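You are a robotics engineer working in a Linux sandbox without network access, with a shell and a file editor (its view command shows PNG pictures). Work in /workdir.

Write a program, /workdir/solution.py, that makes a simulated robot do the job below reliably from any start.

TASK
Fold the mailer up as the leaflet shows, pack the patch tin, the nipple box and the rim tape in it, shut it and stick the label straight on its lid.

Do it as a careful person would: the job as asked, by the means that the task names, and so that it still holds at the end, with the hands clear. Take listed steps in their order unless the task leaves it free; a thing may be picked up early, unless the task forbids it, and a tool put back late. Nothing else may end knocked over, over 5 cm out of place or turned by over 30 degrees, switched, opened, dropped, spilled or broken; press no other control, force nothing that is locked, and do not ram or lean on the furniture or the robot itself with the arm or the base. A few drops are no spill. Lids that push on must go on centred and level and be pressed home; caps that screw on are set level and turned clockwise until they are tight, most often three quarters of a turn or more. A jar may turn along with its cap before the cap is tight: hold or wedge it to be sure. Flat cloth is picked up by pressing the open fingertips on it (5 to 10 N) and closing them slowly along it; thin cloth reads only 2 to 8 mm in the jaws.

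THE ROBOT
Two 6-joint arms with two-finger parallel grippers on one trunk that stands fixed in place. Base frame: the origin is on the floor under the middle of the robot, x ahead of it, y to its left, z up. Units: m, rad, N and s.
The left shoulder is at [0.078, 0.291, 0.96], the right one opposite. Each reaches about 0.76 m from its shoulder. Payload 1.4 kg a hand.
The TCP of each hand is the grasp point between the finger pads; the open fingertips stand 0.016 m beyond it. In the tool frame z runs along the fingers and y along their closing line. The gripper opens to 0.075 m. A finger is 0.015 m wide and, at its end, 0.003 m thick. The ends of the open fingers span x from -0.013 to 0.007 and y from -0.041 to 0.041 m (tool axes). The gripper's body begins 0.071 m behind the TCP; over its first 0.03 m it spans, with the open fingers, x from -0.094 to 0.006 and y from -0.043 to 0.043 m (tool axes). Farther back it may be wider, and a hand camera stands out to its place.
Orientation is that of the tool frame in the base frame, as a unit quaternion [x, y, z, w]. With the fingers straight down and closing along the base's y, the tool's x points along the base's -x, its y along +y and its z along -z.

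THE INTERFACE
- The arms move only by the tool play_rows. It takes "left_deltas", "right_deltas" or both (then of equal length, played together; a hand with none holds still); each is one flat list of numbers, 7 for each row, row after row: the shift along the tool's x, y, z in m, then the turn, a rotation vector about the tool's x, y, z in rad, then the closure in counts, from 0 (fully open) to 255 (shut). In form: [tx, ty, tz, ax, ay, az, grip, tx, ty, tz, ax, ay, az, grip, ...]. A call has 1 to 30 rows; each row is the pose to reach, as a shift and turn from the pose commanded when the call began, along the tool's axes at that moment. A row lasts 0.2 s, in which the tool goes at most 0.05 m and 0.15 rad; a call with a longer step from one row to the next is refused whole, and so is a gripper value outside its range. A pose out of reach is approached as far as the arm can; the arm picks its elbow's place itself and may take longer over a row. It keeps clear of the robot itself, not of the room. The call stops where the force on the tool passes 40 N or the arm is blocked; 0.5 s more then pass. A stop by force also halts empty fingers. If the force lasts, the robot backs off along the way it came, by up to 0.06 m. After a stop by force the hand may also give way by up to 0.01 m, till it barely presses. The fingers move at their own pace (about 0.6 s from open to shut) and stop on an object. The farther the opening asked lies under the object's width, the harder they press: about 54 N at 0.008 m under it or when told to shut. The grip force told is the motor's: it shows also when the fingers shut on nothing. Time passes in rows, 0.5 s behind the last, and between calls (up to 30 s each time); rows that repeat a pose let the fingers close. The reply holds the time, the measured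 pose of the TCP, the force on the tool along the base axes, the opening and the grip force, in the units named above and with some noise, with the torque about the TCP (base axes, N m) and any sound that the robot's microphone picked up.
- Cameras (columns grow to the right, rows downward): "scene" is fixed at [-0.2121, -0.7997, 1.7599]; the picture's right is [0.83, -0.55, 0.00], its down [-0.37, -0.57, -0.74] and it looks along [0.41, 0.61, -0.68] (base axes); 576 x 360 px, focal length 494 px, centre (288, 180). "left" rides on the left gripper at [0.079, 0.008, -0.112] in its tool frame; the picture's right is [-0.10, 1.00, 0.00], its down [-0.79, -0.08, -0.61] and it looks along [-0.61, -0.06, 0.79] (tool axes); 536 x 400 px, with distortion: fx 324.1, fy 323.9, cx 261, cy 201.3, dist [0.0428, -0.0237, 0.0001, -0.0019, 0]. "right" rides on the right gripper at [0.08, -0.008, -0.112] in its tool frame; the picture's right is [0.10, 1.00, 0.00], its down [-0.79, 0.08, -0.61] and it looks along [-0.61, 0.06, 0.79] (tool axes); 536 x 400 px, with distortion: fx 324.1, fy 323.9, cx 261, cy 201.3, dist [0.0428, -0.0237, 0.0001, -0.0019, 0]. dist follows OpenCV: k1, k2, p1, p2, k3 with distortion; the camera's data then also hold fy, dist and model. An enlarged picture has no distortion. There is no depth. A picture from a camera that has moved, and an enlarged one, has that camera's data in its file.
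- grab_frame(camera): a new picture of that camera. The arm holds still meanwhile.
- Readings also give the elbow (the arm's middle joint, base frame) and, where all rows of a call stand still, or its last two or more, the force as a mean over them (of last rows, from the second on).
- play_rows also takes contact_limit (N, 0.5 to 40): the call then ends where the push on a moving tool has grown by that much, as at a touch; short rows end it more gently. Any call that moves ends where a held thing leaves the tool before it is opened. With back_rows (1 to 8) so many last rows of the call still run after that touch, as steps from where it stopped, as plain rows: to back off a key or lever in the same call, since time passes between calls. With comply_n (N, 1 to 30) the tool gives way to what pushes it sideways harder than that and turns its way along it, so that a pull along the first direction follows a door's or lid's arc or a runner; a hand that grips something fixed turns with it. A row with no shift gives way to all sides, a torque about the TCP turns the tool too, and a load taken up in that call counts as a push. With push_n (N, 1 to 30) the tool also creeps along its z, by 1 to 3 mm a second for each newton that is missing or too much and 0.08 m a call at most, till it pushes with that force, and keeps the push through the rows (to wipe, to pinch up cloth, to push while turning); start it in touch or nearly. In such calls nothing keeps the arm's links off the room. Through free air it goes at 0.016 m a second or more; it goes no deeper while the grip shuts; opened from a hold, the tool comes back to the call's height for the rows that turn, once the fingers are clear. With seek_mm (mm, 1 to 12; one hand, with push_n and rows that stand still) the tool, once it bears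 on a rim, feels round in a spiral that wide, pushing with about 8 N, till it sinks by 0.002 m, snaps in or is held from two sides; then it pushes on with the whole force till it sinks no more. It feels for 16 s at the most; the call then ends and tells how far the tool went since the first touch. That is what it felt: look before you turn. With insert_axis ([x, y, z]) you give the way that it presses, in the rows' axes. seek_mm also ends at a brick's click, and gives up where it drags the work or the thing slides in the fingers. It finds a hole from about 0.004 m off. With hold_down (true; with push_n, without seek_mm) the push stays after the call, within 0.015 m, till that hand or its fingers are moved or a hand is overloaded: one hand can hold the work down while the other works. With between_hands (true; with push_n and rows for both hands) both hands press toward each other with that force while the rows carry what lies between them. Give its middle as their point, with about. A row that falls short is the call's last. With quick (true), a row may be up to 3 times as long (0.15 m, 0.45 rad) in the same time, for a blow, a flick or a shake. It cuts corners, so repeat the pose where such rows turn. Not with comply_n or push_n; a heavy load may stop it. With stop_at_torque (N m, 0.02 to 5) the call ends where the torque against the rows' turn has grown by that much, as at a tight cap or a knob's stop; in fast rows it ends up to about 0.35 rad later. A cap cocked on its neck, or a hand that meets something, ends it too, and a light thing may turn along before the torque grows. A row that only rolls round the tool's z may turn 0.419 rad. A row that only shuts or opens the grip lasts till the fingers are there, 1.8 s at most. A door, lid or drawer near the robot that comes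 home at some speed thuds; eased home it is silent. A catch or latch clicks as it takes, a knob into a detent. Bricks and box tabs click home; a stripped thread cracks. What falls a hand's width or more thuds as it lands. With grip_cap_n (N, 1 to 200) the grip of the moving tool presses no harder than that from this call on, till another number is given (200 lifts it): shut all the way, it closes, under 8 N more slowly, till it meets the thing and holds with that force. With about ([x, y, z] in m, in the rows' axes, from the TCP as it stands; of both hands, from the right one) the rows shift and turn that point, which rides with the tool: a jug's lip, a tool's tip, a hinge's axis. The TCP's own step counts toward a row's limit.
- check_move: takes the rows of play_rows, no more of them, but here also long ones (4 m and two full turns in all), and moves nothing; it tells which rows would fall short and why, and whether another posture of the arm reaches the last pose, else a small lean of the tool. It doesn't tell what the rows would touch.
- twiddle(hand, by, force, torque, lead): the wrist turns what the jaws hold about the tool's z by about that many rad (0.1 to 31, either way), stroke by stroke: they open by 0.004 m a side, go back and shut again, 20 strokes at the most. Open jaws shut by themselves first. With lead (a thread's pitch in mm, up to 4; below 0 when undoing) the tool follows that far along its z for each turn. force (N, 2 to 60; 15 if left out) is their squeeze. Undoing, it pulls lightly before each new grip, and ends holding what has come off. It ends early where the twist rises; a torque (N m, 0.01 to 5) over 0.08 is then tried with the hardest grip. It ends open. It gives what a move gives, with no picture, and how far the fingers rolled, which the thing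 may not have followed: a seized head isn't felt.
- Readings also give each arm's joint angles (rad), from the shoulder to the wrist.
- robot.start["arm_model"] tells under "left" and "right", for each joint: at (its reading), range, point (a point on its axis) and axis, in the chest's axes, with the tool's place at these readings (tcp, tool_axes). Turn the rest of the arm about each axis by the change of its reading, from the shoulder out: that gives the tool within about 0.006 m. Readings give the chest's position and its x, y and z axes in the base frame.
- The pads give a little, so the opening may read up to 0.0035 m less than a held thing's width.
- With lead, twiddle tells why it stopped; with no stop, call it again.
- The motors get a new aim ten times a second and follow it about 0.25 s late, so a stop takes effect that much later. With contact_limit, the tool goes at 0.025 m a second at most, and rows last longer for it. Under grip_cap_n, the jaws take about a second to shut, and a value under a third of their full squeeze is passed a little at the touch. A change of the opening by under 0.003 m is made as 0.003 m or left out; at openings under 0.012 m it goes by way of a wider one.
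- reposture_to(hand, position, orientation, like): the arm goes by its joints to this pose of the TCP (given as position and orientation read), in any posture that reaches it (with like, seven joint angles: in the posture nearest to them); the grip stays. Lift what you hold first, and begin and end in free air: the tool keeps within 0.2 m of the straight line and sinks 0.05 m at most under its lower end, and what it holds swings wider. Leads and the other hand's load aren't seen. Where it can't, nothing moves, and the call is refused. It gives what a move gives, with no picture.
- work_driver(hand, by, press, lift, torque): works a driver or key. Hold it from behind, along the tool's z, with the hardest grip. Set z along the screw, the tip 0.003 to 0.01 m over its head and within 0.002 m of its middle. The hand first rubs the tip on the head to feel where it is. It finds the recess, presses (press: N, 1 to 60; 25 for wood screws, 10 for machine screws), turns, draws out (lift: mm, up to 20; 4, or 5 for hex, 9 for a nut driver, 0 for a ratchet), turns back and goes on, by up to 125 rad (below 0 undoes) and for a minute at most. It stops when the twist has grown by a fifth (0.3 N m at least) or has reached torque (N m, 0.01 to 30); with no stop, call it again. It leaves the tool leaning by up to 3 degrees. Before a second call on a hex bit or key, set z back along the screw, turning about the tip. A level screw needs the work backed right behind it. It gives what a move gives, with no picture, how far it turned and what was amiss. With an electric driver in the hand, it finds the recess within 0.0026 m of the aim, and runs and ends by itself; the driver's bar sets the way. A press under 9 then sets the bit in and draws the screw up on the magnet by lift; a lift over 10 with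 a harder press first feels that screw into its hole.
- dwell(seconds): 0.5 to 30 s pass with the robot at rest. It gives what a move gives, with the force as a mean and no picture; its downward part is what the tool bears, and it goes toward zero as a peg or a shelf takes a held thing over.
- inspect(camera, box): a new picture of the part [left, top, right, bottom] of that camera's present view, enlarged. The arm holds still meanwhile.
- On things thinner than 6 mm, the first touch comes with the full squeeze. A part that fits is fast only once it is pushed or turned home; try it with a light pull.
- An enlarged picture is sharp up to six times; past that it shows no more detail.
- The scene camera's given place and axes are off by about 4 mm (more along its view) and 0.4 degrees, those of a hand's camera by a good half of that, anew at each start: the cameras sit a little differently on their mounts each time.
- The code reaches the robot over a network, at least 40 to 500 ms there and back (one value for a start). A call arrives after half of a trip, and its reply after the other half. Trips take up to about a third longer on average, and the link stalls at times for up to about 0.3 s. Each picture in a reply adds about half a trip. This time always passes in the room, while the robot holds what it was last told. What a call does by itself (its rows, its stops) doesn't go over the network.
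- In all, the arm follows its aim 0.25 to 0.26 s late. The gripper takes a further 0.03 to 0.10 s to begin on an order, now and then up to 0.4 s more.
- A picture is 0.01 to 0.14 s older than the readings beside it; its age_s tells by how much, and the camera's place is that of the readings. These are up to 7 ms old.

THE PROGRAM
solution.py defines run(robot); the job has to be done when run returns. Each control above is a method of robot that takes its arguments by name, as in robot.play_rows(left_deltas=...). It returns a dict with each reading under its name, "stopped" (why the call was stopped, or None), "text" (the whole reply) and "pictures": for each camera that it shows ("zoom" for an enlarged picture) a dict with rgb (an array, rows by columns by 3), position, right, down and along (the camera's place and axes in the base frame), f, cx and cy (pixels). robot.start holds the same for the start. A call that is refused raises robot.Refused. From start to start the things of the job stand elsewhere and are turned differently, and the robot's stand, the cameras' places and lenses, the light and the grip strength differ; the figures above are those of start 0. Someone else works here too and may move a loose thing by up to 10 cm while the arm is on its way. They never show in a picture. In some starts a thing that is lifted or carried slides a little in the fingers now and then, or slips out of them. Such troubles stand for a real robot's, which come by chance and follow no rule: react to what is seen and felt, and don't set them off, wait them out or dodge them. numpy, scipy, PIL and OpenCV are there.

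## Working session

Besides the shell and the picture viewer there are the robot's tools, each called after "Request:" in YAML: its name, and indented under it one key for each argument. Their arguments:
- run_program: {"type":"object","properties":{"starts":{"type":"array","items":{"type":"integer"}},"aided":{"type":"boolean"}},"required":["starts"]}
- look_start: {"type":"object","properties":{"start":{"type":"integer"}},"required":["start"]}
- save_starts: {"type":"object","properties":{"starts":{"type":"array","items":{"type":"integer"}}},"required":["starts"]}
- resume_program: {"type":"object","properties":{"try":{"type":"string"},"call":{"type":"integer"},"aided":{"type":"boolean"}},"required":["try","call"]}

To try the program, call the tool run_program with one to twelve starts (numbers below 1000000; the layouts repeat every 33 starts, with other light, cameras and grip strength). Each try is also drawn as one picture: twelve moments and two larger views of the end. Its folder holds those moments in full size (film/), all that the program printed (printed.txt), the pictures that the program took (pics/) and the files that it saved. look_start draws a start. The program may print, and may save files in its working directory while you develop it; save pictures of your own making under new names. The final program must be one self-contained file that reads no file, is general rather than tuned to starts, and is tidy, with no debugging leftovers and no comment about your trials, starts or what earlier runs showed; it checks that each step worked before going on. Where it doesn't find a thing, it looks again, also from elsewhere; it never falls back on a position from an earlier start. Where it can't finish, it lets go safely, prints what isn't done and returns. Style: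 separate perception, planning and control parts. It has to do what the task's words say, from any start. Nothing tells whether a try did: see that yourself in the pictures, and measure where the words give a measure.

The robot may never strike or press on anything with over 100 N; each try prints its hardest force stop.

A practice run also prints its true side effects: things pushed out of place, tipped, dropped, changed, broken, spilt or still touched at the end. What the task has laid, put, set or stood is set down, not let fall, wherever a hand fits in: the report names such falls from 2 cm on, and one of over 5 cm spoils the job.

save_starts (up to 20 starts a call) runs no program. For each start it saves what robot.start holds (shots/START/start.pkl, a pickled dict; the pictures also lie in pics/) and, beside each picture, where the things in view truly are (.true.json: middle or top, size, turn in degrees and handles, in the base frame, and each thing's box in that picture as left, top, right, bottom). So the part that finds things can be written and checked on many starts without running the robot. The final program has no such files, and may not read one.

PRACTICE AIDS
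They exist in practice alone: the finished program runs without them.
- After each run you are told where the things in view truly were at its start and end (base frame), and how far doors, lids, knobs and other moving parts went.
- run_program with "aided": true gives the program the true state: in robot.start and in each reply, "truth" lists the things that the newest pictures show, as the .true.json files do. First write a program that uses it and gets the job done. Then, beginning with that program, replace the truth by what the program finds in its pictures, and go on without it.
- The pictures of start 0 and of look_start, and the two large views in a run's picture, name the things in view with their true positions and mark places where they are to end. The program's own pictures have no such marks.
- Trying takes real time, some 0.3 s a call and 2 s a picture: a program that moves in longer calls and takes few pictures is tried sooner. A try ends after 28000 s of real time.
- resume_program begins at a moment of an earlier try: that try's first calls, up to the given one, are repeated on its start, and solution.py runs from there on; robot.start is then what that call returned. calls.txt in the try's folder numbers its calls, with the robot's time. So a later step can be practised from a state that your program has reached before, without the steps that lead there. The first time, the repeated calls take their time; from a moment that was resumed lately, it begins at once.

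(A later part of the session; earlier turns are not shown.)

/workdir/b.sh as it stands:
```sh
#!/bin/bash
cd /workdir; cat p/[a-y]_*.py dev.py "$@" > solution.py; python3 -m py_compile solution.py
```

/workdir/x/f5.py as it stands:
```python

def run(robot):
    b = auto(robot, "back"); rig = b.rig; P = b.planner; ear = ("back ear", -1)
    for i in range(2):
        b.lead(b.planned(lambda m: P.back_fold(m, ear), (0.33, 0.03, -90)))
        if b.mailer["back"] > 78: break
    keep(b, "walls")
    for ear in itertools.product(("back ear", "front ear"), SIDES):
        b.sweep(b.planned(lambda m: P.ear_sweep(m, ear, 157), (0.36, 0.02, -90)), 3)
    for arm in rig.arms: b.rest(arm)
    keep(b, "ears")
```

```bash
cd /workdir && cat p/i_strokes.py dev.py
```

```text
class Strokes:
    """Candidates for one piece of work by one hand: the same stations, each with its stage of the work,
    the opening and the mailer's shape there, but with other hand poses."""

    def __init__(self, touched, cost=0.0):
        self.touched, self.cost = touched, cost
        self.stations = []

    def add(self, stage, T, opening, shape):
        self.stations.append((stage, T, opening, shape))

    def clearances(self, space, arm, other, floor):
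        """Each candidate's least clearance; one that falls under the floor is not followed further."""
        least = np.where(self.cost + np.zeros(len(self.stations[0][1])) < 1, 1.0, -1.0)
        for _, T, opening, shape in self.stations[::4] + self.stations[2::4] + self.stations[1::2]:
            alive = least > floor
            least[~alive] -= 0.001
            if alive.any():
                touched, card = shape.parted(self.touched)
                points = np.vstack([space.fixed(), card[card[:, 2] > space.table + 0.005]])
                least[alive] = np.minimum(least[alive], space.margin(arm, T[alive], opening, points, touched, other))
        return least


class Stroke:
    """The candidate that was picked."""

    def __init__(self, arm, strokes, index, room, worth):
        self.arm, self.room, self.worth, self.panel, self.hold = arm, room, worth, strokes.touched[0], None
        self.stages, poses, self.openings, self.shapes = zip(*strokes.stations)
        self.poses = np.array([T[index] for T in poses])

    def __getitem__(self, stage):
        return self.poses[[name == stage for name in self.stages]]

    def opening(self, stage):
        return self.openings[self.stages.index(stage)]

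    def swept(self):
        """Points that the arm passes."""
        return thinned(np.vstack([arm_points(self.arm, q, opening) for q, opening in zip(self.arm.solve(self.poses), self.openings)]), 0.015)


def search(space, arm, make, bounds, other=None):
    """The stroke with the most room for its cost that `make` gives for values within the bounds.
    `other` are the points that the other arm takes up, if it is at work."""
    random, (low, high) = np.random.default_rng(0), np.array(bounds, float).T
    x, floor = random.uniform(low, high, (700, len(low))), -0.004
    for spread in (0.12, 0.06, 0.03, 0.0):
        strokes = make(*x.T)
        room = strokes.clearances(space, arm, other, floor)
        worth = np.minimum(room, 0.016) - strokes.cost + np.minimum(room - 0.006, 0) * 3
        order = np.argsort(-worth)
        stroke, floor = Stroke(arm, strokes, order[0], room[order[0]], worth[order[0]]), max(floor, min(room[order[:6]].min() - 0.002, 0.006))
        stroke.x, stroke.strokes, stroke.index = x[order[0]], strokes, order[0]
        if room.max() < -0.045:
            break
        x = x[np.tile(order[:6], 20)]
        x[6:] = np.clip(x[6:] + spread * (high - low) * random.normal(size=x[6:].shape), low, high)
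    return stroke


def course(mailer, *changes, step=12):
    """The shapes on the mailer's way through the changes of its angles."""
    shapes = [mailer]
    for change in changes:
        start = shapes[-1]
        count = int(np.ceil(max(abs(value - start[name]) for name, value in change.items()) / step))
        shapes += [start.bent({name: start[name] + (value - start[name]) * k / count for name, value in change.items()})
                   for k in range(1, count + 1)]
    return shapes


def thinned(points, cell):
    return points[np.unique(np.round(points / cell).astype(int), axis=0, return_index=True)[1]]


def clasp(x, z, slant, flip):
    """The tool in a panel's frame, with the tips at (x, z) on both faces; it comes in over the free end,
    slanted toward the panel's z by so many degrees. The sign of `flip` tells which way round it is."""
    back = vec(cosd(slant), 0, sind(slant))
    R = axes(-back, np.where(flip < 0, -1, 1)[..., None] * np.cross(back, EY))
    return pose(vec(x, 0, z) - R @ TIP, R)


def prod(x, y, tilt, aside, z, slant, flip):
    """The tool in a crease's frame, closing across the crease. A point at the fingers' ends, `aside` of their middle,
    is at (x, y, z), and the tool stands like a panel that is folded by `tilt`."""
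    return shift(x, y, 0) @ turn(EZ, tilt) @ shift(5.5 * MM * np.abs(sind(slant)), -aside, 0) @ clasp(0, z, slant, flip)


def tilted(mailer, right, back, roll):
    """Tool orientations that lean by so many degrees to the mailer's right and back."""
    return mailer.T[:3, :3] @ leaning(np.hypot(right, back), np.degrees(np.arctan2(back, right)), roll)


def free_edge(name):
    return 69 * MM if kind(name) == "inner" else PANELS[name].length


def pinches(mailer, name, lift, z, slant, flip):
    """One fingertip stands by the crease of a lying panel, the other at its free edge, and the hand rolls over the first."""
    length = free_edge(name) * cosd(mailer[name])
    span = min(OPEN, length + 3 * MM)
    level, C = 90 - np.degrees(CARD / span), mailer.crease(name)
    strokes = Strokes([name], np.abs(slant) * 0.0004 + np.abs(z) * 0.02 + (name == "front") * (np.abs(z) < 0.026))
    stations = [("in", 0.006, 0.02 + free_edge(name) * sind(mailer[name] + 12), 0), ("down", 0.006, 0, 0), ("down", 0, 0, 0)]
    stations += [("roll", 0, 0, roll) for roll in np.linspace(0, lift, 5)] + [("out", 0.006, 0.04, lift)]
    for stage, x, y, roll in stations:
        T = C @ prod(length - span + x, CARD / 2 + y, level + roll, span / 2, z, slant, flip)
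        strokes.add(stage, T, span, mailer.bent({name: mailer[name] + roll}))
    return strokes


def turnings(mailer, name, ahead, there, back, along, slant, flip, depth=0.022):
    """The jaws go over a panel's cut edge (so far along it), shut, lead the card through the changes `there` and `back`,
    and leave. They come in turned `ahead` of the panel, so that its edge lies on one finger and its face under the other."""
    index = np.flatnonzero((RIM_PANEL == list(PANELS).index(name)) & (RIM_CREASE < 0))
    index = index[(along * (len(index) - 1)).astype(int)]
    rim, outward, way = RIM_POINT[index][:, [0, 2]], RIM_OUTWARD[index][:, [0, 2]], vec(cosd(slant), sind(slant))
    tips = rim - depth * way
    pad = [tips + up * way + across * way[:, ::-1] * [1, -1] for up in (-0.004, 0.6 * depth) for across in (-0.008, 0.008)]
    good = (dot(way, outward) > 0.45) & inside(PANELS[name].shape, np.array(pad)).all(0) & (tips[:, 0] > 0.018)
    strokes, grip, edge = Strokes([name], 1.0 * ~good), clasp(*tips.T, slant, flip), rim[:, 0]
    opening = 0.018 + depth * np.tan(np.radians(abs(ahead))) if ahead else 0.03
    T = mailer.frame(name) @ shift(edge) @ turn(EZ, ahead) @ shift(-edge, (edge - tips[:, 0]) * np.tan(np.radians(ahead)) / 2) @ grip
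    strokes.add("in", T @ shift(z=-depth - 0.015), opening, mailer)
    strokes.add("over", T, opening, mailer)
    shapes = course(mailer.bent({name: mailer[name] + ahead}), *there)
    for stage, shape in [("there", shape) for shape in shapes] + [("back", shape) for shape in course(shapes[-1], *back)]:
        T = shape.frame(name) @ grip
        strokes.add(stage, T, CARD, shape)
    strokes.add("open", T, 0.036, shape)
    strokes.add("out", T @ shift(z=-depth - 0.015), 0.036, shape)
    return strokes


def against(F, outline, T):
    """The poses T, shifted square to a panel till the shut fingers just touch its outer face."""
    up, side = grid(np.arange(0, 0.06, 0.004), SIDES)
    across = side * (0.003 + np.maximum(0.17 * up, 0.33 * up - 0.0045))
    fingers = np.vstack([vec(x, across, TIP[2] - up) for x in (0.0065, -0.0045 - up)])
    local = apply(inv(F) @ T, fingers)
    depth = np.where(inside(outline, local[..., [0, 2]]), local[..., 1], -0.003).max(-1) + CARD / 2
    return pose(-depth[:, None] * F[:, :3, 1]) @ T


def sweeps(shapes, name, reach, z, *leans):
    """The shut fingers go behind a panel and push on its outer face through the shapes. The leans are the tool's
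    (to the right, to the back, roll) at first, and their change on the way. Where it leans over the panel,
    the fingers bear on the free edge."""
    first, change, length = np.array(leans[:3]), np.array(leans[3:]), PANELS[name].length
    strokes = Strokes([name], norm(change.T) * 0.00003 + (name == "front") * (np.abs(z) < 0.026))
    for share, shape in zip(np.linspace(0, 1, len(shapes)), shapes):
        F, R = shape.frame(name), tilted(shape, *(first + share * change))
        back = -R[..., 2] @ F[:3, :3]
        ahead = np.degrees(np.arctan2(back[:, 1], back[:, 0])).clip(0)
        strokes.cost = strokes.cost + 0.00003 * ahead + (ahead > 70)
        F = F @ shift(length) @ turn(EZ, ahead) @ shift(-length)
        T = against(F, PANELS[name].shape, pose(place(F, vec(reach, 0, z)) - R @ TIP, R))
        if not share:
            under = pose(-0.007 * F[:, :3, 1]) @ T
            strokes.add("in", pose((length - reach + 0.012) * F[:, :3, 0]) @ under, 0.0, shape)
            strokes.add("under", under, 0.0, shape)
        strokes.add("there", T, 0.0, shape)
    return strokes


def presses(shapes, x, y, way, slant, flip, opening=0.07):
    """Both open fingertips come down on card that lies flat, either side of (x, y), and stay on it through the shapes."""
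    lying = [name for name in PANELS if all(abs(shape[crease]) < 3 for shape in shapes for crease in lineage(name))]
    spot = shift(x, y, CARD / 2) @ turn(EZ, way)
    soles = apply(spot, grid((-0.045, -0.033, 0.033, 0.045), (-0.012, 0.012), [0]).T)
    borne = np.any([inside(PANELS[name].shape, apply(inv(PANELS[name].flat), soles)[..., [0, 2]]) for name in lying], 0).all(1)
    local = spot @ turn(EX, 90) @ prod(0, 0, 90, 0, 0, slant, flip)
    strokes = Strokes(["base"], ~borne + 0.03 * np.hypot(x, y) + np.abs(slant) * 0.0002)
    strokes.add("in", shift(z=0.04) @ shapes[0].T @ local, opening, shapes[0])
    for shape in shapes:
        strokes.add("down", shape.T @ local, opening, shape)
    return strokes


def holds(shapes, line, x, y, *rest):
    """Presses that keep the mailer in place; the nearer to the line of a push (a point and a way), the better."""
    strokes = presses(shapes, x, y, *rest)
    if line:
        strokes.cost = strokes.cost + 0.1 * np.abs(np.cross(vec(x, y, 0) - line[0], line[1])[:, 2])
    return strokes


class Slide:
    """Plans how the mailer slides over the table between the things. A place is (x, y, heading)."""

    CELL, CORNER = 0.002, np.array([-0.1, -0.8])

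    def __init__(self, mailer, space):
        free = np.ones((600, 800), np.uint8)
        for points in space.things.values():
            low = points[points[:, 2] < space.table + 0.03]
            cv2.fillConvexPoly(free, cv2.convexHull(((low[:, :2] - self.CORNER)[:, ::-1] / self.CELL).astype(np.int32)), 0)
        self.room = cv2.distanceTransform(free, cv2.DIST_L2, 5) * self.CELL
        self.shape = thinned(mailer.bent({}, np.eye(4)).points() * [1, 1, 0], 0.02).astype(np.float32)
        self.start, self.height = np.r_[mailer.T[:2, 3], heading(mailer.T)], mailer.T[2, 3]
        self.nearest = space.front + (0.045 if mailer["front"] > 60 else 0.06)

    def poses(self, places):
        return shift(places[..., 0], places[..., 1], self.height) @ turn(EZ, places[..., 2])

    def clearance(self, places):
        points = apply(self.poses(places).astype(np.float32), self.shape)[..., :2]
        return sample(self.room, (points - self.CORNER)[..., ::-1] / self.CELL).min(-1)

    def places(self, wish):
        """Free places, those nearest to the wish first."""
        places = wish + grid(np.arange(-3, 8) * 0.015, np.arange(-7, 8) * 0.02, np.arange(-7, 8) * 4).T
        places = places[places[:, 0] > self.nearest]
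        cost = (((places - wish) / [0.02, 0.04, 8]) ** 2).sum(1) + (np.maximum(0.02 - self.clearance(places), 0) / 0.006) ** 4
        return places[np.argsort(cost)]

    def way(self, goal):
        """Poses from the start to the goal."""
        vias = (self.start + goal) / 2 + grid(np.arange(-3, 4) * 0.02, np.arange(-4, 5) * 0.02, np.arange(-3, 4) * 8).T
        ways = np.concatenate([np.linspace(self.start, vias, 6, False, axis=1), np.linspace(vias, goal, 7, axis=1)], 1)
        length = norm(np.diff(ways, axis=1) * [1, 1, 0.004]).sum(1)
        tight = (np.maximum(0.02 - self.clearance(ways), 0) ** 2).mean(1) * 1000
        return self.poses(ways[np.argmin(length + tight + (vias[:, 0] < self.nearest))])


def first(results):
    return next((result for result in results if result), None)


FLIP = (-1, 1)


class Planner:
    """Finds a stroke for each piece of work on a given mailer; None where there is none."""

    def __init__(self, space, arms):
        self.space, self.arms, self.need = space, arms, 0.004

    def own(self, name):
        """The arm on a side panel's side, or both for a panel in the middle."""
        return self.arms if isinstance(name, str) else [arm for arm in self.arms if arm.sign == -name[1]]

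    def alone(self, makers, bounds, arms=None, other=None):
        found = [search(self.space, arm, make, bounds, other) for make in makers for arm in arms or self.arms]
        return max((stroke for stroke in found if stroke.room > self.need), key=lambda stroke: stroke.worth, default=None)

    def with_hold(self, makers, bounds, arms, pushes=False):
        """A stroke, and in its `hold` a press by the other hand that keeps the mailer in place meanwhile."""
        found = []
        for stroke in filter(None, (self.alone(makers, bounds, [arm]) for arm in arms)):
            tips = place(inv(stroke.shapes[0].T) @ stroke["there"], TIP)
            line = (tips[0], unit((tips[-1] - tips[0]) * [1, 1, 0])) if pushes else None
            stroke.hold = self.alone([partial(holds, stroke.shapes[::3], line)], [(-0.19, 0.19), (-0.06, 0.12), (0, 180), (-45, 45), FLIP],
                                     [arm for arm in self.arms if arm is not stroke.arm], stroke.swept())
            found += [stroke] if stroke.hold else []
        return max(found, key=lambda stroke: stroke.worth + stroke.hold.worth, default=None)

    def shove(self, mailer, way):
        return self.alone([partial(presses, [mailer.bent({}, T) for T in way])], [(-0.04, 0.04), (-0.015, 0.015), (0, 180), (-45, 45), FLIP])

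    def pinch(self, mailer, name):
        half = 0.065 if name == "front" else 0.008 if kind(name) == "inner" else 0.012
        return first(self.alone([partial(pinches, mailer, name, lift)], [(-half, half), (-most, most), FLIP], self.own(name))
                     for most, lift in ((10, 55), (10, 45), (20, 45)))

    def front_sweep(self, mailer):
        return self.with_hold([partial(sweeps, course(mailer, {"front": 149}), "front", 0.054)],
                              [(-0.06, 0.06), (-25, 25), (-35, 0), (-180, 180), (0, 0), (-10, 25), (0, 0)], self.arms, True)

    def leads(self, mailer, name, ways):
        return self.alone([partial(turnings, mailer, name, *way) for way in ways], [(0, 1), (-100, 100), FLIP], self.own(name))

    def back_lift(self, mailer, ear):
        """Leads the back wall up by its ear."""
        return first(self.leads(mailer, ear, [(20, [{"back": top, ear: last}], [{"back": 0.55 * top - 3}]) for last in (35, 55)])
                     for top in (92, 80, 70, 60) if 0.5 * top > mailer["back"] + 7)

    def back_fold(self, mailer, ear):
        """Leads the back wall on, far past upright; its ear is bent straight so that it passes over the side panel."""
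        there = [{"back": 95, ear: 5}, {"back": 146, ear: -20}]
        return self.leads(mailer, ear, [(ahead, there, [{"back": 84, ear: 0}]) for ahead in (-min(20, mailer[ear]), 0)])

    def ear_sweep(self, mailer, ear, top):
        low = min(PANELS[ear].low, PANELS[ear].high, key=lambda z: place(mailer.frame(ear), z * EZ)[2])
        z, side = low - np.sign(low) * 0.011, ear[1]
        return self.with_hold([partial(sweeps, course(mailer, {ear: top}), ear, 0.038)],
                              [(z, z), sorted((15 * side, 55 * side)), (-40, 15), (-180, 180), sorted((-45 * side, 10 * side)), (-40, 30), (-60, 60)],
                              self.own(ear))

import pickle, time
np.set_printoptions(precision=1, suppress=True, linewidth=200)
exec(open('/workdir/truth.py').read())
class Spy:
    def __init__(self, robot):
        self._r = robot; self.start = robot.start; self.Refused = robot.Refused; self.n = 0; self.truth = {}; self.last = []; self.t = 0
        self._note(robot.start)
    def _note(self, r):
        if r.get("pictures") and r.get("truth") is not None:
            self.last = r["truth"]
            for t in self.last: self.truth[t["name"]] = t
        self.t = r.get("time", self.t)
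    def __getattr__(self, name):
        def call(**kw):
            r = getattr(self._r, name)(**kw); self.n += 1; self._note(r)
            if r.get("stopped") and name != "check_move": print(f"  [{self.n}] stopped:", r["stopped"])
            if name in ("play_rows", "reposture_to", "dwell"):
                for l in r["text"].split("\n"):
                    if not l.startswith(("left_", "right_", "time:", "chest ", "left joints allow", "right joints allow", "stopped", "stops so far")): print(f"  [{self.n}] TEXT", l[:300])
            return r
        return call
def freeze(o, seen=None):
    seen = {} if seen is None else seen
    if id(o) in seen: return ("@", id(o))
    if isinstance(o, Spy) or type(o).__name__ == "Dummy": return ("robot",)
    if type(o).__name__ in globals() and hasattr(o, "__dict__") and not isinstance(o, type):
        seen[id(o)] = o
        return ("obj", id(o), type(o).__name__, freeze(o.__dict__, seen))
    if isinstance(o, dict): return ("dict", [(freeze(k, seen), freeze(v, seen)) for k, v in o.items()])
    if isinstance(o, (list, tuple)): return (type(o).__name__, [freeze(v, seen) for v in o])
    return ("val", o)
def thaw(f, robot, seen=None):
    seen = {} if seen is None else seen
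    k = f[0]
    if k == "@": return seen[f[1]]
    if k == "robot": return robot
    if k == "val": return f[1]
    if k == "obj":
        cls = globals()["Job" if f[2] in ("Bench", "Folder") and "Job" in globals() else f[2]]
        o = seen[f[1]] = cls.__new__(cls); o.__dict__.update(thaw(f[3], robot, seen)); return o
    if k == "dict": return {thaw(a, robot, seen): thaw(b, robot, seen) for a, b in f[1]}
    return (list if k == "list" else tuple)(thaw(v, robot, seen) for v in f[1])
def save(b, name):
    pickle.dump((b.rig.robot.n, freeze(b)), open(name + ".pkl", "wb")); print("SAVED", name, "after call", b.rig.robot.n, "t=%.0f" % b.rig.robot.t)
def restore(robot, path):
    n, f = pickle.load(open(path if path[0] == "/" else "/workdir/runs/" + path, "rb")); robot.n = n
    return thaw(f, robot)
NSHOT = [0]
def shot(b, label, at=None, w=0.2, arm=None):
    """Picture for me; returns the true mailer."""
    NSHOT[0] += 1
    at = place(b.mailer.T, np.array([0, 0, 0.04]) if at is None else np.array(at) * MM)
    v = b.eyes.hand(arm) if arm else b.eyes.scene(at[None], w * 0.62)
    cv2.imwrite(f"s{NSHOT[0]:02d}_{label}.png", v.rgb[:, :, ::-1])
    t = true_mailer(b.rig.robot.last, getattr(b, "true", None) or b.mailer); b.true = t
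    listed = {crease_of(x["name"]) for x in b.rig.robot.last if "now" in x}
    pickle.dump(freeze((v, t, b.mailer, listed)), open(f"s{NSHOT[0]:02d}_{label}.view", "wb"))
    print(f"[{b.rig.robot.n}] {label}: true", show(t))
    return t
def state(b, arm, label="", point=TIP):
    Mi = inv(b.mailer.T); tip = lambda T: place(Mi @ T, point) * 1e3
    print(f"  [{b.rig.robot.n}] {label} {arm.side[0]} tip", tip(arm.at), "aim-at", tip(arm.aim) - tip(arm.at), "F", Mi[:3, :3] @ arm.force, "w %.1f sq %.0f" % (arm.width * 1e3, arm.squeeze))
class Job(Hands):
    def look(self): self.aid('look')
    def aid(self, label, **k):
        t = shot(self, label, **k); G = self.flat_est @ inv(self.flat_true)
        self.mailer = Mailer(G @ t.T, dict(t.angles))
def auto(robot, name):
    """The newest saved state of this name for the start that the robot is in."""
    import glob
    robot = Spy(robot); eye = np.array(robot.start["pictures"]["zoom"]["position"])
    for p in sorted(glob.glob(f"/workdir/runs/*/{name}.pkl"), reverse=True):
        b = restore(robot, p)
        if norm(b.eyes.wide.T[:3, 3] - eye) < 1e-3:
            b.start_no = int(p.split("start")[1].split("/")[0]); print("from", p)
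            b.planner, b.holder = Planner(b.space, b.rig.arms), None
            if not hasattr(b.space, "front"): b.space.front = getattr(b, "front", None) or b.mailer.points()[:, 0].min()
            return b
def layout(n):
    import json
    out = {}
    for c in ("scene", "left", "right"):
        d = json.load(open(f"/workdir/shots/{n % 33}/pics/000_{c}.true.json"))
        for t in (d if isinstance(d, list) else d["things"]): out[t["name"]] = t
    return list(out.values())
def keep(b, name):
    b.aid(name); save(b, name)
def desc(s): return '%s %s %s room %.0f' % (s.arm.side, tag(s.panel), [round(v, 3) if abs(v) < 1 else round(v) for v in s.x.tolist()], s.room * 1e3)
def tell(what, s): print(what, desc(s), show(s.shapes[s.stages.index("back") if "back" in s.stages else -1]) if what in ("shove", "lead") else "")
```

```bash
cd /workdir && ./b.sh x/f5.py && cat truth.py t_c.py off.py sv.py
```

```text
FLAT={'mailer':{'centre':(0,0)},'front wall':{'centre':(0,-92.9),'pivot':(0,-56.5)},'back wall':{'centre':(0,92.9),'pivot':(0,56.5)},'lid':{'centre':(0,183.8),'pivot':(0,129.2)}}
for sd_,sg in (('left',-1),('right',1)):
    for n_,d_ in {'front ear':{'centre':(110.1,-91.7),'pivot':(84.8,-93.8)},'back ear':{'centre':(110.1,91.7),'pivot':(84.8,93.8)},'outer wall':{'centre':(125.05,0),'pivot':(88.3,0)},'wall top':{'centre':(164.7,0),'pivot':(161.3,0)},'inner wall':{'centre':(204.15,0),'pivot':(168,0)}}.items():
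        FLAT[sd_+' '+n_]={k:(sg*v[0],v[1]) for k,v in d_.items()}
def crease_of(name):
    n=name.replace('mailer ',''); side={'left':-1,'right':1}.get(n.split()[0])
    if side: n=n.split(' ',1)[1]
    n={'front wall':'front','back wall':'back','outer wall':'outer','wall top':'top','inner wall':'inner','lid wing':'wing','tuck flap':'flap','lid flap':'flap'}.get(n,n)
    return (n,side) if side else n
def true_mailer(truth, last=None):
    """Mailer from a truth list (angles not listed are kept from `last`)."""
    ang=dict(last.angles) if last else dict.fromkeys(CREASES,0.0)
    for t in truth:
        if 'now' in t and t['name'].startswith('mailer'): ang[crease_of(t['name'])]=t['now']
    fr=Mailer(np.eye(4),ang).frames(); A,B=[],[]
    for t in truth:
        n=t['name'].replace('mailer ','')
        for k,v in FLAT.get(n,{}).items():
            c='base' if n=='mailer' else crease_of(t['name'])
            if k in t and (k=='pivot' or all(abs(ang[x])<3 for x in lineage(c))):
                A.append(place(fr[c]@inv(PANELS[c].flat),vec(*v,0)*MM)[:2]); B.append(t[k][:2])
    if len(A)<3:
        t=[t for t in truth if t['name']=='mailer']
        return Mailer(shift(*t[0]['centre'][:2],0.7315)@turn(EZ,t[0]['yaw']) if t else last.T,ang)
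    A,B=np.array(A),np.array(B); a,b=A-A.mean(0),B-B.mean(0)
    th=np.degrees(np.arctan2((a[:,0]*b[:,1]-a[:,1]*b[:,0]).sum(),(a*b).sum())); R=turn(EZ,th)
    return Mailer(shift(*(B.mean(0)-R[:2,:2]@A.mean(0)),0.7315)@R,ang)
def tag(name): return name if isinstance(name,str) else ''.join(w[0] for w in name[0].split())+'_LR'[(name[1]>0)+1]
def show(m, least=0.6):
    return f"at {m.T[0,3]*1e3:.1f},{m.T[1,3]*1e3:.1f},{heading(m.T)+90:.1f} "+" ".join(f"{tag(k)}={v:.0f}" for k,v in m.angles.items() if abs(v)>least)
def draw(view, m, T=None, scale=1):
    im=cv2.resize(view.rgb[:,:,::-1],None,fx=scale,fy=scale,interpolation=cv2.INTER_CUBIC); e=Edges(m,view,view.T if T is None else T)
    h=cv2.resize(view.hidden,None,fx=scale,fy=scale,interpolation=cv2.INTER_NEAREST)>0; im[h]=(im[h]*0.7+[70,0,0]).astype(np.uint8)
    miss,w=e.match(view,np.maximum(1.5*e.scale,1.5))
    for p,ww,c in zip(e.pixels,w,e.cut): cv2.circle(im,tuple(((p+.5)*scale*4-2).astype(int)),4,(0,0,255) if ww==0 else (0,255,0) if c else (255,255,0),-1,cv2.LINE_AA,2)
    return im
def true_things(truth):
    """Poses (on the table) of tray and feeder from a truth list."""
    d={t['name']:t for t in truth}; out={}
    P=np.array([d[n]['centre'][:2] for n in ('patch tin','nipple box','rim tape')]); ax=np.linalg.svd(P-P.mean(0))[2][0]
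    out['tray']=shift(*P.mean(0),0.73)@turn(EZ,np.degrees(np.arctan2(ax[1],ax[0])))
    if 'label' in d: out['feeder']=shift(*d['label']['centre'][:2],0.73)@turn(EZ,d['label']['yaw'])@shift(0,0.037,0)
    return out
def true_points(truth):
    t=true_things(truth); out={'tray':block_points(t['tray'],(0.24,0.12,0.02))}
    if 'feeder' in t: out['feeder']=np.vstack([block_points(t['feeder'],(0.12,0.118,0.075)),block_points(t['feeder']@shift(0,-0.037,0.074),(0.1,0.092,0.001))])
    return out
exec(open('/workdir/off.py').read())
b=restore(Dummy(),'028_start3/placed.pkl'); L,R=b.rig.arms; b.space.things={}
for a in (L,R): a.aim_q=a.solve(pose([0.22,0.42*a.sign,0.99],axes(-EZ,-EX)))
def M(x,y,yaw,ang={}): return Mailer(shift(x,y,0.7315)@turn(EZ,yaw-90.)).bent(ang)
POSES=[(0.36,0,0),(0.38,0,0),(0.33,0.05,-12),(0.36,0.09,3),(0.37,0.05,6),(0.35,0.04,-9)]
def why(options,arms=None,top=2):
    for arm in arms or (L,R):
        res=[]
        for st in options:
            tot=np.ones(len(st.stations[0][1])); parts=[]
            for stage,T,op,sh in st.stations:
                q=arm.solve(T); card=sh.parted(st.touched)[1]; card=card[card[:,2]>0.735]
                p=np.stack([arm.linkage.room(q)*0.12,b.space.own_margin(arm,q,T,op),b.space.arm_margin(arm,q,T,op,card),b.space.arm_margin(arm,q,T,op,sh.parted(st.touched)[0],False)]); parts.append(p)
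            parts=np.array(parts); tot=parts.min((0,1))
            for i in np.argsort(-tot)[:top]: res.append((tot[i],st,i,parts[:,:,i]))
        for t,st,i,p in sorted(res,key=lambda r:-r[0])[:top]:
            k,j=np.unravel_index(p.argmin(),p.shape); q=arm.solve(st.stations[k][1][i]); lim=np.minimum(q-arm.linkage.limits[:,0],arm.linkage.limits[:,1]-q); lim[2]=min(lim[2],(q[2]-.25)/2); lim[4]-=.15
            print('    ',arm.side,tag(st.touched[0]),(np.array([g[i] for g in st.grips])).round() if hasattr(st,'grips') else i,'%.0f'%(t*1e3),['joint%d'%lim.argmin(),'table/stand','card','touched'][j],'at',st.stations[k][0],show(st.stations[k][3])[12:], '| mins',(p.min(0)*1e3).round())
b.planner=PL=Planner(b.space,b.rig.arms); b.space.front=0.2
def say(f,*a):
    t0=time.time(); s=f(*a)
    print('  ',desc(s) if s else 'none','| '+desc(s.hold) if s and s.hold else '','%.1fs'%(time.time()-t0)); return s
def near(st,i,arm):
    for stage,T,op,sh in st.stations:
        best=(9,)
        for n in PANELS:
            if n in st.touched: continue
            P=sh.parted([n])[0]; P=P[P[:,2]>0.735]
            if not len(P): continue
            l=apply(inv(T[i]),P); d=np.minimum(body_distance(l,op),finger_distance(l,op)); k=d.argmin()
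            if d[k]<best[0]: best=(d[k],tag(n),(l[k]*1e3).round(),(place(inv(sh.T),P[k])*1e3).round())
        print(stage,'%.0f'%(best[0]*1e3),best[1:],'tip',(place(inv(sh.T)@T[i],TIP)*1e3).round())
import glob, pickle, sys, time, json
for f in sorted(glob.glob("/workdir/p/[a-y]_*.py")): exec(open(f).read())
np.set_printoptions(precision=3, suppress=True, linewidth=200)
class Dummy:
    def __init__(s, n=3): s.start = pickle.load(open(f'/workdir/shots/{n}/start.pkl', 'rb')); s.n = 0
exec(open('/workdir/dev.py').read()); np.set_printoptions(precision=3)
import tools
def pic(p): return View(tools.load(p))
def truth_of(n):
    out={}
    for c in ('scene','left','right'):
        d=json.load(open(f'/workdir/shots/{n}/pics/000_{c}.true.json'))
        for t in (d if isinstance(d,list) else d['things']): out[t['name']]=t
    return list(out.values())
import sys,glob,os
from tools import *
run=sorted(glob.glob('runs/*'),key=lambda p:int(os.path.basename(p).split('_')[0]))[-1] if len(sys.argv)<2 or sys.argv[1]=='-' else sys.argv[1]
pats=sys.argv[2].split(',') if len(sys.argv)>2 else ['s*.png']
fs=[f for p in pats for f in sorted(glob.glob(run+'/'+p))]
fs=[f for f in fs if '/000_' not in f]
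cols=int(sys.argv[3]) if len(sys.argv)>3 else 3
w=int(sys.argv[4]) if len(sys.argv)>4 else 480
grid(fs,'v/a.png',cols=cols,size=(w,int(w*0.66))); print(run,len(fs))
```

Request:
resume_program:
  try: "034_start3"
  call: 155
  aided: true

```text
start 3: the program ran to its end; ended at 482 s after 66 calls; force stops 2, the hardest at 49 N; side effects: none; picture: runs/035_start3/film.png
truly, at the start (base frame, m): mailer middle [0.408, 0.012, 0.731], turned -91.0 degrees; patch tin middle [0.557, -0.332, 0.742], turned 161.0 degrees; mailer inside top [0.412, 0.012, 0.733], turned -91.0 degrees; nipple box middle [0.583, -0.265, 0.742], turned 152.0 degrees; rim tape middle [0.616, -0.198, 0.742], turned 157.0 degrees; label middle [0.422, 0.416, 0.805], turned -115.0 degrees; mailer left front ear middle [0.318, 0.123, 0.731], turned to -0.0 degrees (shut 90.0, open 0.0); mailer left outer wall middle [0.409, 0.137, 0.731], turned to -0.0 degrees (shut 90.0, open 0.0); mailer front wall middle [0.315, 0.013, 0.731], turned to 0.0 degrees (shut 90.0, open 0.0); mailer left wall top middle [0.41, 0.177, 0.731], turned to 0.0 degrees (shut 90.0, open 0.0); mailer left inner wall middle [0.41, 0.216, 0.731], turned to 0.0 degrees (shut 90.0, open 0.0); mailer left back ear middle [0.501, 0.121, 0.731], turned to 0.0 degrees (shut 90.0, open 0.0); mailer right front ear middle [0.315, -0.097, 0.731], turned to -0.0 degrees (shut 90.0, open 0.0); mailer back wall middle [0.501, 0.011, 0.731], turned to -0.0 degrees (shut 90.0, open 0.0); mailer right outer wall middle [0.406, -0.113, 0.731], turned to -0.0 degrees (shut 90.0, open 0.0); mailer left lid wing middle [0.593, 0.114, 0.731], turned to 0.0 degrees (shut 90.0, open 0.0)
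truly, at the end (base frame, m): mailer middle [0.374, 0.013, 0.732], turned -90.0 degrees; patch tin middle [0.557, -0.332, 0.742], turned 161.0 degrees; mailer inside top [0.378, 0.013, 0.733], turned -90.0 degrees; nipple box middle [0.583, -0.265, 0.742], turned 152.0 degrees; rim tape middle [0.616, -0.198, 0.742], turned 157.0 degrees; label middle [0.422, 0.416, 0.805], turned -115.0 degrees; mailer left front ear middle [0.311, 0.123, 0.766], turned to 1.2 degrees (shut 90.0, open 0.0); mailer right inner wall middle [0.373, -0.191, 0.732], turned to 0.2 degrees (shut 90.0, open 0.0); mailer front wall middle [0.31, 0.013, 0.767], turned to 79.0 degrees (shut 90.0, open 0.0); mailer left inner wall middle [0.374, 0.217, 0.732], turned to -0.0 degrees (shut 90.0, open 0.0); mailer left wall top middle [0.374, 0.178, 0.732], turned to 0.2 degrees (shut 90.0, open 0.0); mailer left lid wing middle [0.492, 0.117, 0.843], turned to 0.2 degrees (shut 90.0, open 0.0); mailer left outer wall middle [0.374, 0.138, 0.731], turned to -0.0 degrees (shut 90.0, open 0.0); mailer left back ear middle [0.425, 0.098, 0.774], turned to 89.4 degrees (shut 90.0, open 0.0); mailer right wall top middle [0.373, -0.152, 0.732], turned to 0.2 degrees (shut 90.0, open 0.0); mailer right front ear middle [0.311, -0.097, 0.766], turned to 1.2 degrees (shut 90.0, open 0.0)
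truly, parts that move: mailer left front ear turns from 90 (shut) to 0 (open) degrees: -0 at the start, -14.1 to 2.3 on the way, 1.2 at the end; mailer left outer wall turns from 90 (shut) to 0 (open) degrees: -0 at the start, -0 to 1 on the way, -0 at the end; mailer front wall turns from 90 (shut) to 0 (open) degrees: 0 at the start, 0 to 143.2 on the way, 79 at the end; mailer left wall top turns from 90 (shut) to 0 (open) degrees: 0 at the start, -0.1 to 0.4 on the way, 0.2 at the end; mailer left inner wall turns from 90 (shut) to 0 (open) degrees: 0 at the start, 0 to 0.1 on the way, -0 at the end; mailer left back ear turns from 90 (shut) to 0 (open) degrees: 0 at the start, -17.3 to 151.7 on the way, 89.4 at the end; mailer right front ear turns from 90 (shut) to 0 (open) degrees: -0 at the start, -14.1 to 4.4 on the way, 1.2 at the end; mailer back wall turns from 90 (shut) to 0 (open) degrees: -0 at the start, -0.2 to 139.6 on the way, 61.1 at the end
eL=31
lead left beL [0.736, 49, 0.147] room 13 at 336.2,26.2,3.1 front=82 back=146 lid=-1 feR=-1 feL=-1 beL=-20
  [164] shut l tip [-112.    86.3   34.3] aim-at [ 1.3 -0.3 -1.6] F [ 0.7 -3.9  3.1] w 7.2 sq 0
  [165] led l tip [-106.1   22.9   39.7] aim-at [-3.5  2.3 -7.8] F [-1.3 -0.7  4.8] w 2.4 sq 30
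[166] led: true at 334.7,18.0,2.5 front=82 back=139 lid=-1 feR=-1 feL=-1 beL=-17 oL=1
[171] look: true at 340.7,22.9,3.6 front=82 back=79 feR=-1 feL=-1
[172] walls: true at 340.7,22.9,3.6 front=82 back=79 feR=-1 feL=-1
SAVED walls after call 172 t=353
sweep right beR [0.017, 52, -17, 33, -30, -4, -38] room 14 
hold left base [-0.157, -0.007, 80, 0.313, 0.46] room 21 
  [177] swept r tip [47.9 47.9 25.3] aim-at [-2.3  2.9 -0.2] F [ 2.6 -3.4  2.9] w 0.0 sq 43
[178] swept: true at 340.8,22.9,3.6 front=82 back=64 feR=-1 beR=158 feL=-1
[183] look: true at 340.9,22.9,3.7 front=82 back=64 feR=-1 beR=94 feL=-1
sweep left beL [-0.017, -36, -25, 180, 2, 5, 26] room 15 
hold right base [0.098, -0.028, 5, 6, 0.694] room 16 
  [189] swept l tip [-51.7  53.8  27.2] aim-at [ 3.   2.  -0.6] F [-2.8 -3.2  2.1] w 0.0 sq 23
[190] swept: true at 344.1,20.1,1.4 front=82 back=59 feR=-1 beR=93 feL=-1 beL=152
[195] look: true at 344.0,20.0,1.4 front=82 back=59 feR=-1 beR=93 feL=-1 beL=90
sweep right feR [-0.017, 28, -2, -3, 2, 8, 7] room 17 
hold left base [-0.144, -0.005, 73, -0.097, 0.451] room 18 
  [200] swept r tip [ 55.  -52.5  16.3] aim-at [-2.1  2.7 -0. ] F [ 0.4 -0.4  2.1] w 0.0 sq 42
[201] swept: true at 350.1,19.6,3.5 front=112 back=59 feR=2 beR=93 tR=1 feL=-1 beL=90
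[206] look: true at 353.9,18.6,5.4 front=112 back=59 feR=1 beR=93 tR=1 feL=-1 beL=90
sweep left feL [0.017, -48, 6, -180, 4, -0.455, -6] room 5 
hold right base [0.146, 0.002, 110, -0.013, -0.73] room 17 
  [212] stopped: stopped in row 5 (left hand): the force on the tool passed its limit at 49 N (the readings are from after the stop); the commanded pose is now the measured one
  [212] swept l tip [-135.7  -59.6    3.1] aim-at [0. 0. 0.] F [-3.4  0.7  4.7] w 0.0 sq 0
[213] swept: true at 355.4,13.1,5.9 front=112 back=59 feR=1 beR=93 feL=2 beL=89
  [215] stopped: stopped in row 3 (left hand): the force on the tool passed its limit at 44 N (the readings are from after the stop); the commanded pose is now the measured one
[218] look: true at 371.0,13.0,-0.2 front=112 back=59 feR=1 beR=93 feL=1 beL=89
[221] ears: true at 373.5,13.0,-0.1 front=79 back=59 feR=1 beR=93 feL=1 beL=89
SAVED ears after call 221 t=481
```

```bash
cd /workdir && head -c 1500 runs/035_start3/printed.txt; python3 sv.py - 's*.png' 4 400
```

```text
from /workdir/runs/034_start3/back.pkl
shove left base [0.001, -0.001, 3, -0.105, 0.016] room 20 at 330.0,30.0,0.0 front=83 back=45 lid=-1 feR=-1 feL=-1 beL=31
  [158] drag l tip [-44.3 -42.2  -2. ] aim-at [-24.4 -21.6  -6. ] F [ 4.7  6.4 19.4] w 70.1 sq 0
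[160] look: true at 341.3,24.0,3.3 front=82 back=41 lid=-1 feR=-1 feL=-1 beL=31
lead left beL [0.736, 49, 0.147] room 13 at 336.2,26.2,3.1 front=82 back=146 lid=-1 feR=-1 feL=-1 beL=-20
  [164] shut l tip [-112.    86.3   34.3] aim-at [ 1.3 -0.3 -1.6] F [ 0.7 -3.9  3.1] w 7.2 sq 0
  [165] led l tip [-106.1   22.9   39.7] aim-at [-3.5  2.3 -7.8] F [-1.3 -0.7  4.8] w 2.4 sq 30
[166] led: true at 334.7,18.0,2.5 front=82 back=139 lid=-1 feR=-1 feL=-1 beL=-17 oL=1
[171] look: true at 340.7,22.9,3.6 front=82 back=79 feR=-1 feL=-1
[172] walls: true at 340.7,22.9,3.6 front=82 back=79 feR=-1 feL=-1
SAVED walls after call 172 t=353
sweep right beR [0.017, 52, -17, 33, -30, -4, -38] room 14 
hold left base [-0.157, -0.007, 80, 0.313, 0.46] room 21 
  [177] swept r tip [47.9 47.9 25.3] aim-at [-2.3  2.9 -0.2] F [ 2.6 -3.4  2.9] w 0.0 sq 43
[178] swept: true at 340.8,22.9,3.6 front=82 back=64 feR=-1 beR=158 feL=-1
[183] look: true at 340.9,22.9,3.7 front=82 back=64 feR=-1 beR=94 feL=-1
sweep left beL [-0.017, -36, -25, 180, 2, 5, 26] room 15 
hold right base [0.098, -0.028, 5, 6, 0.694] room 16 
  [189] swept l tip [-51.7  53.8  27.2] aim-at [ 3.   2.  -0.6] F [-2.8 -3.2  2.1] w 0.0 sq 23
[190] swept: true at 344.1,20.1,1.4 front=82 bacruns/035_start3 13
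```

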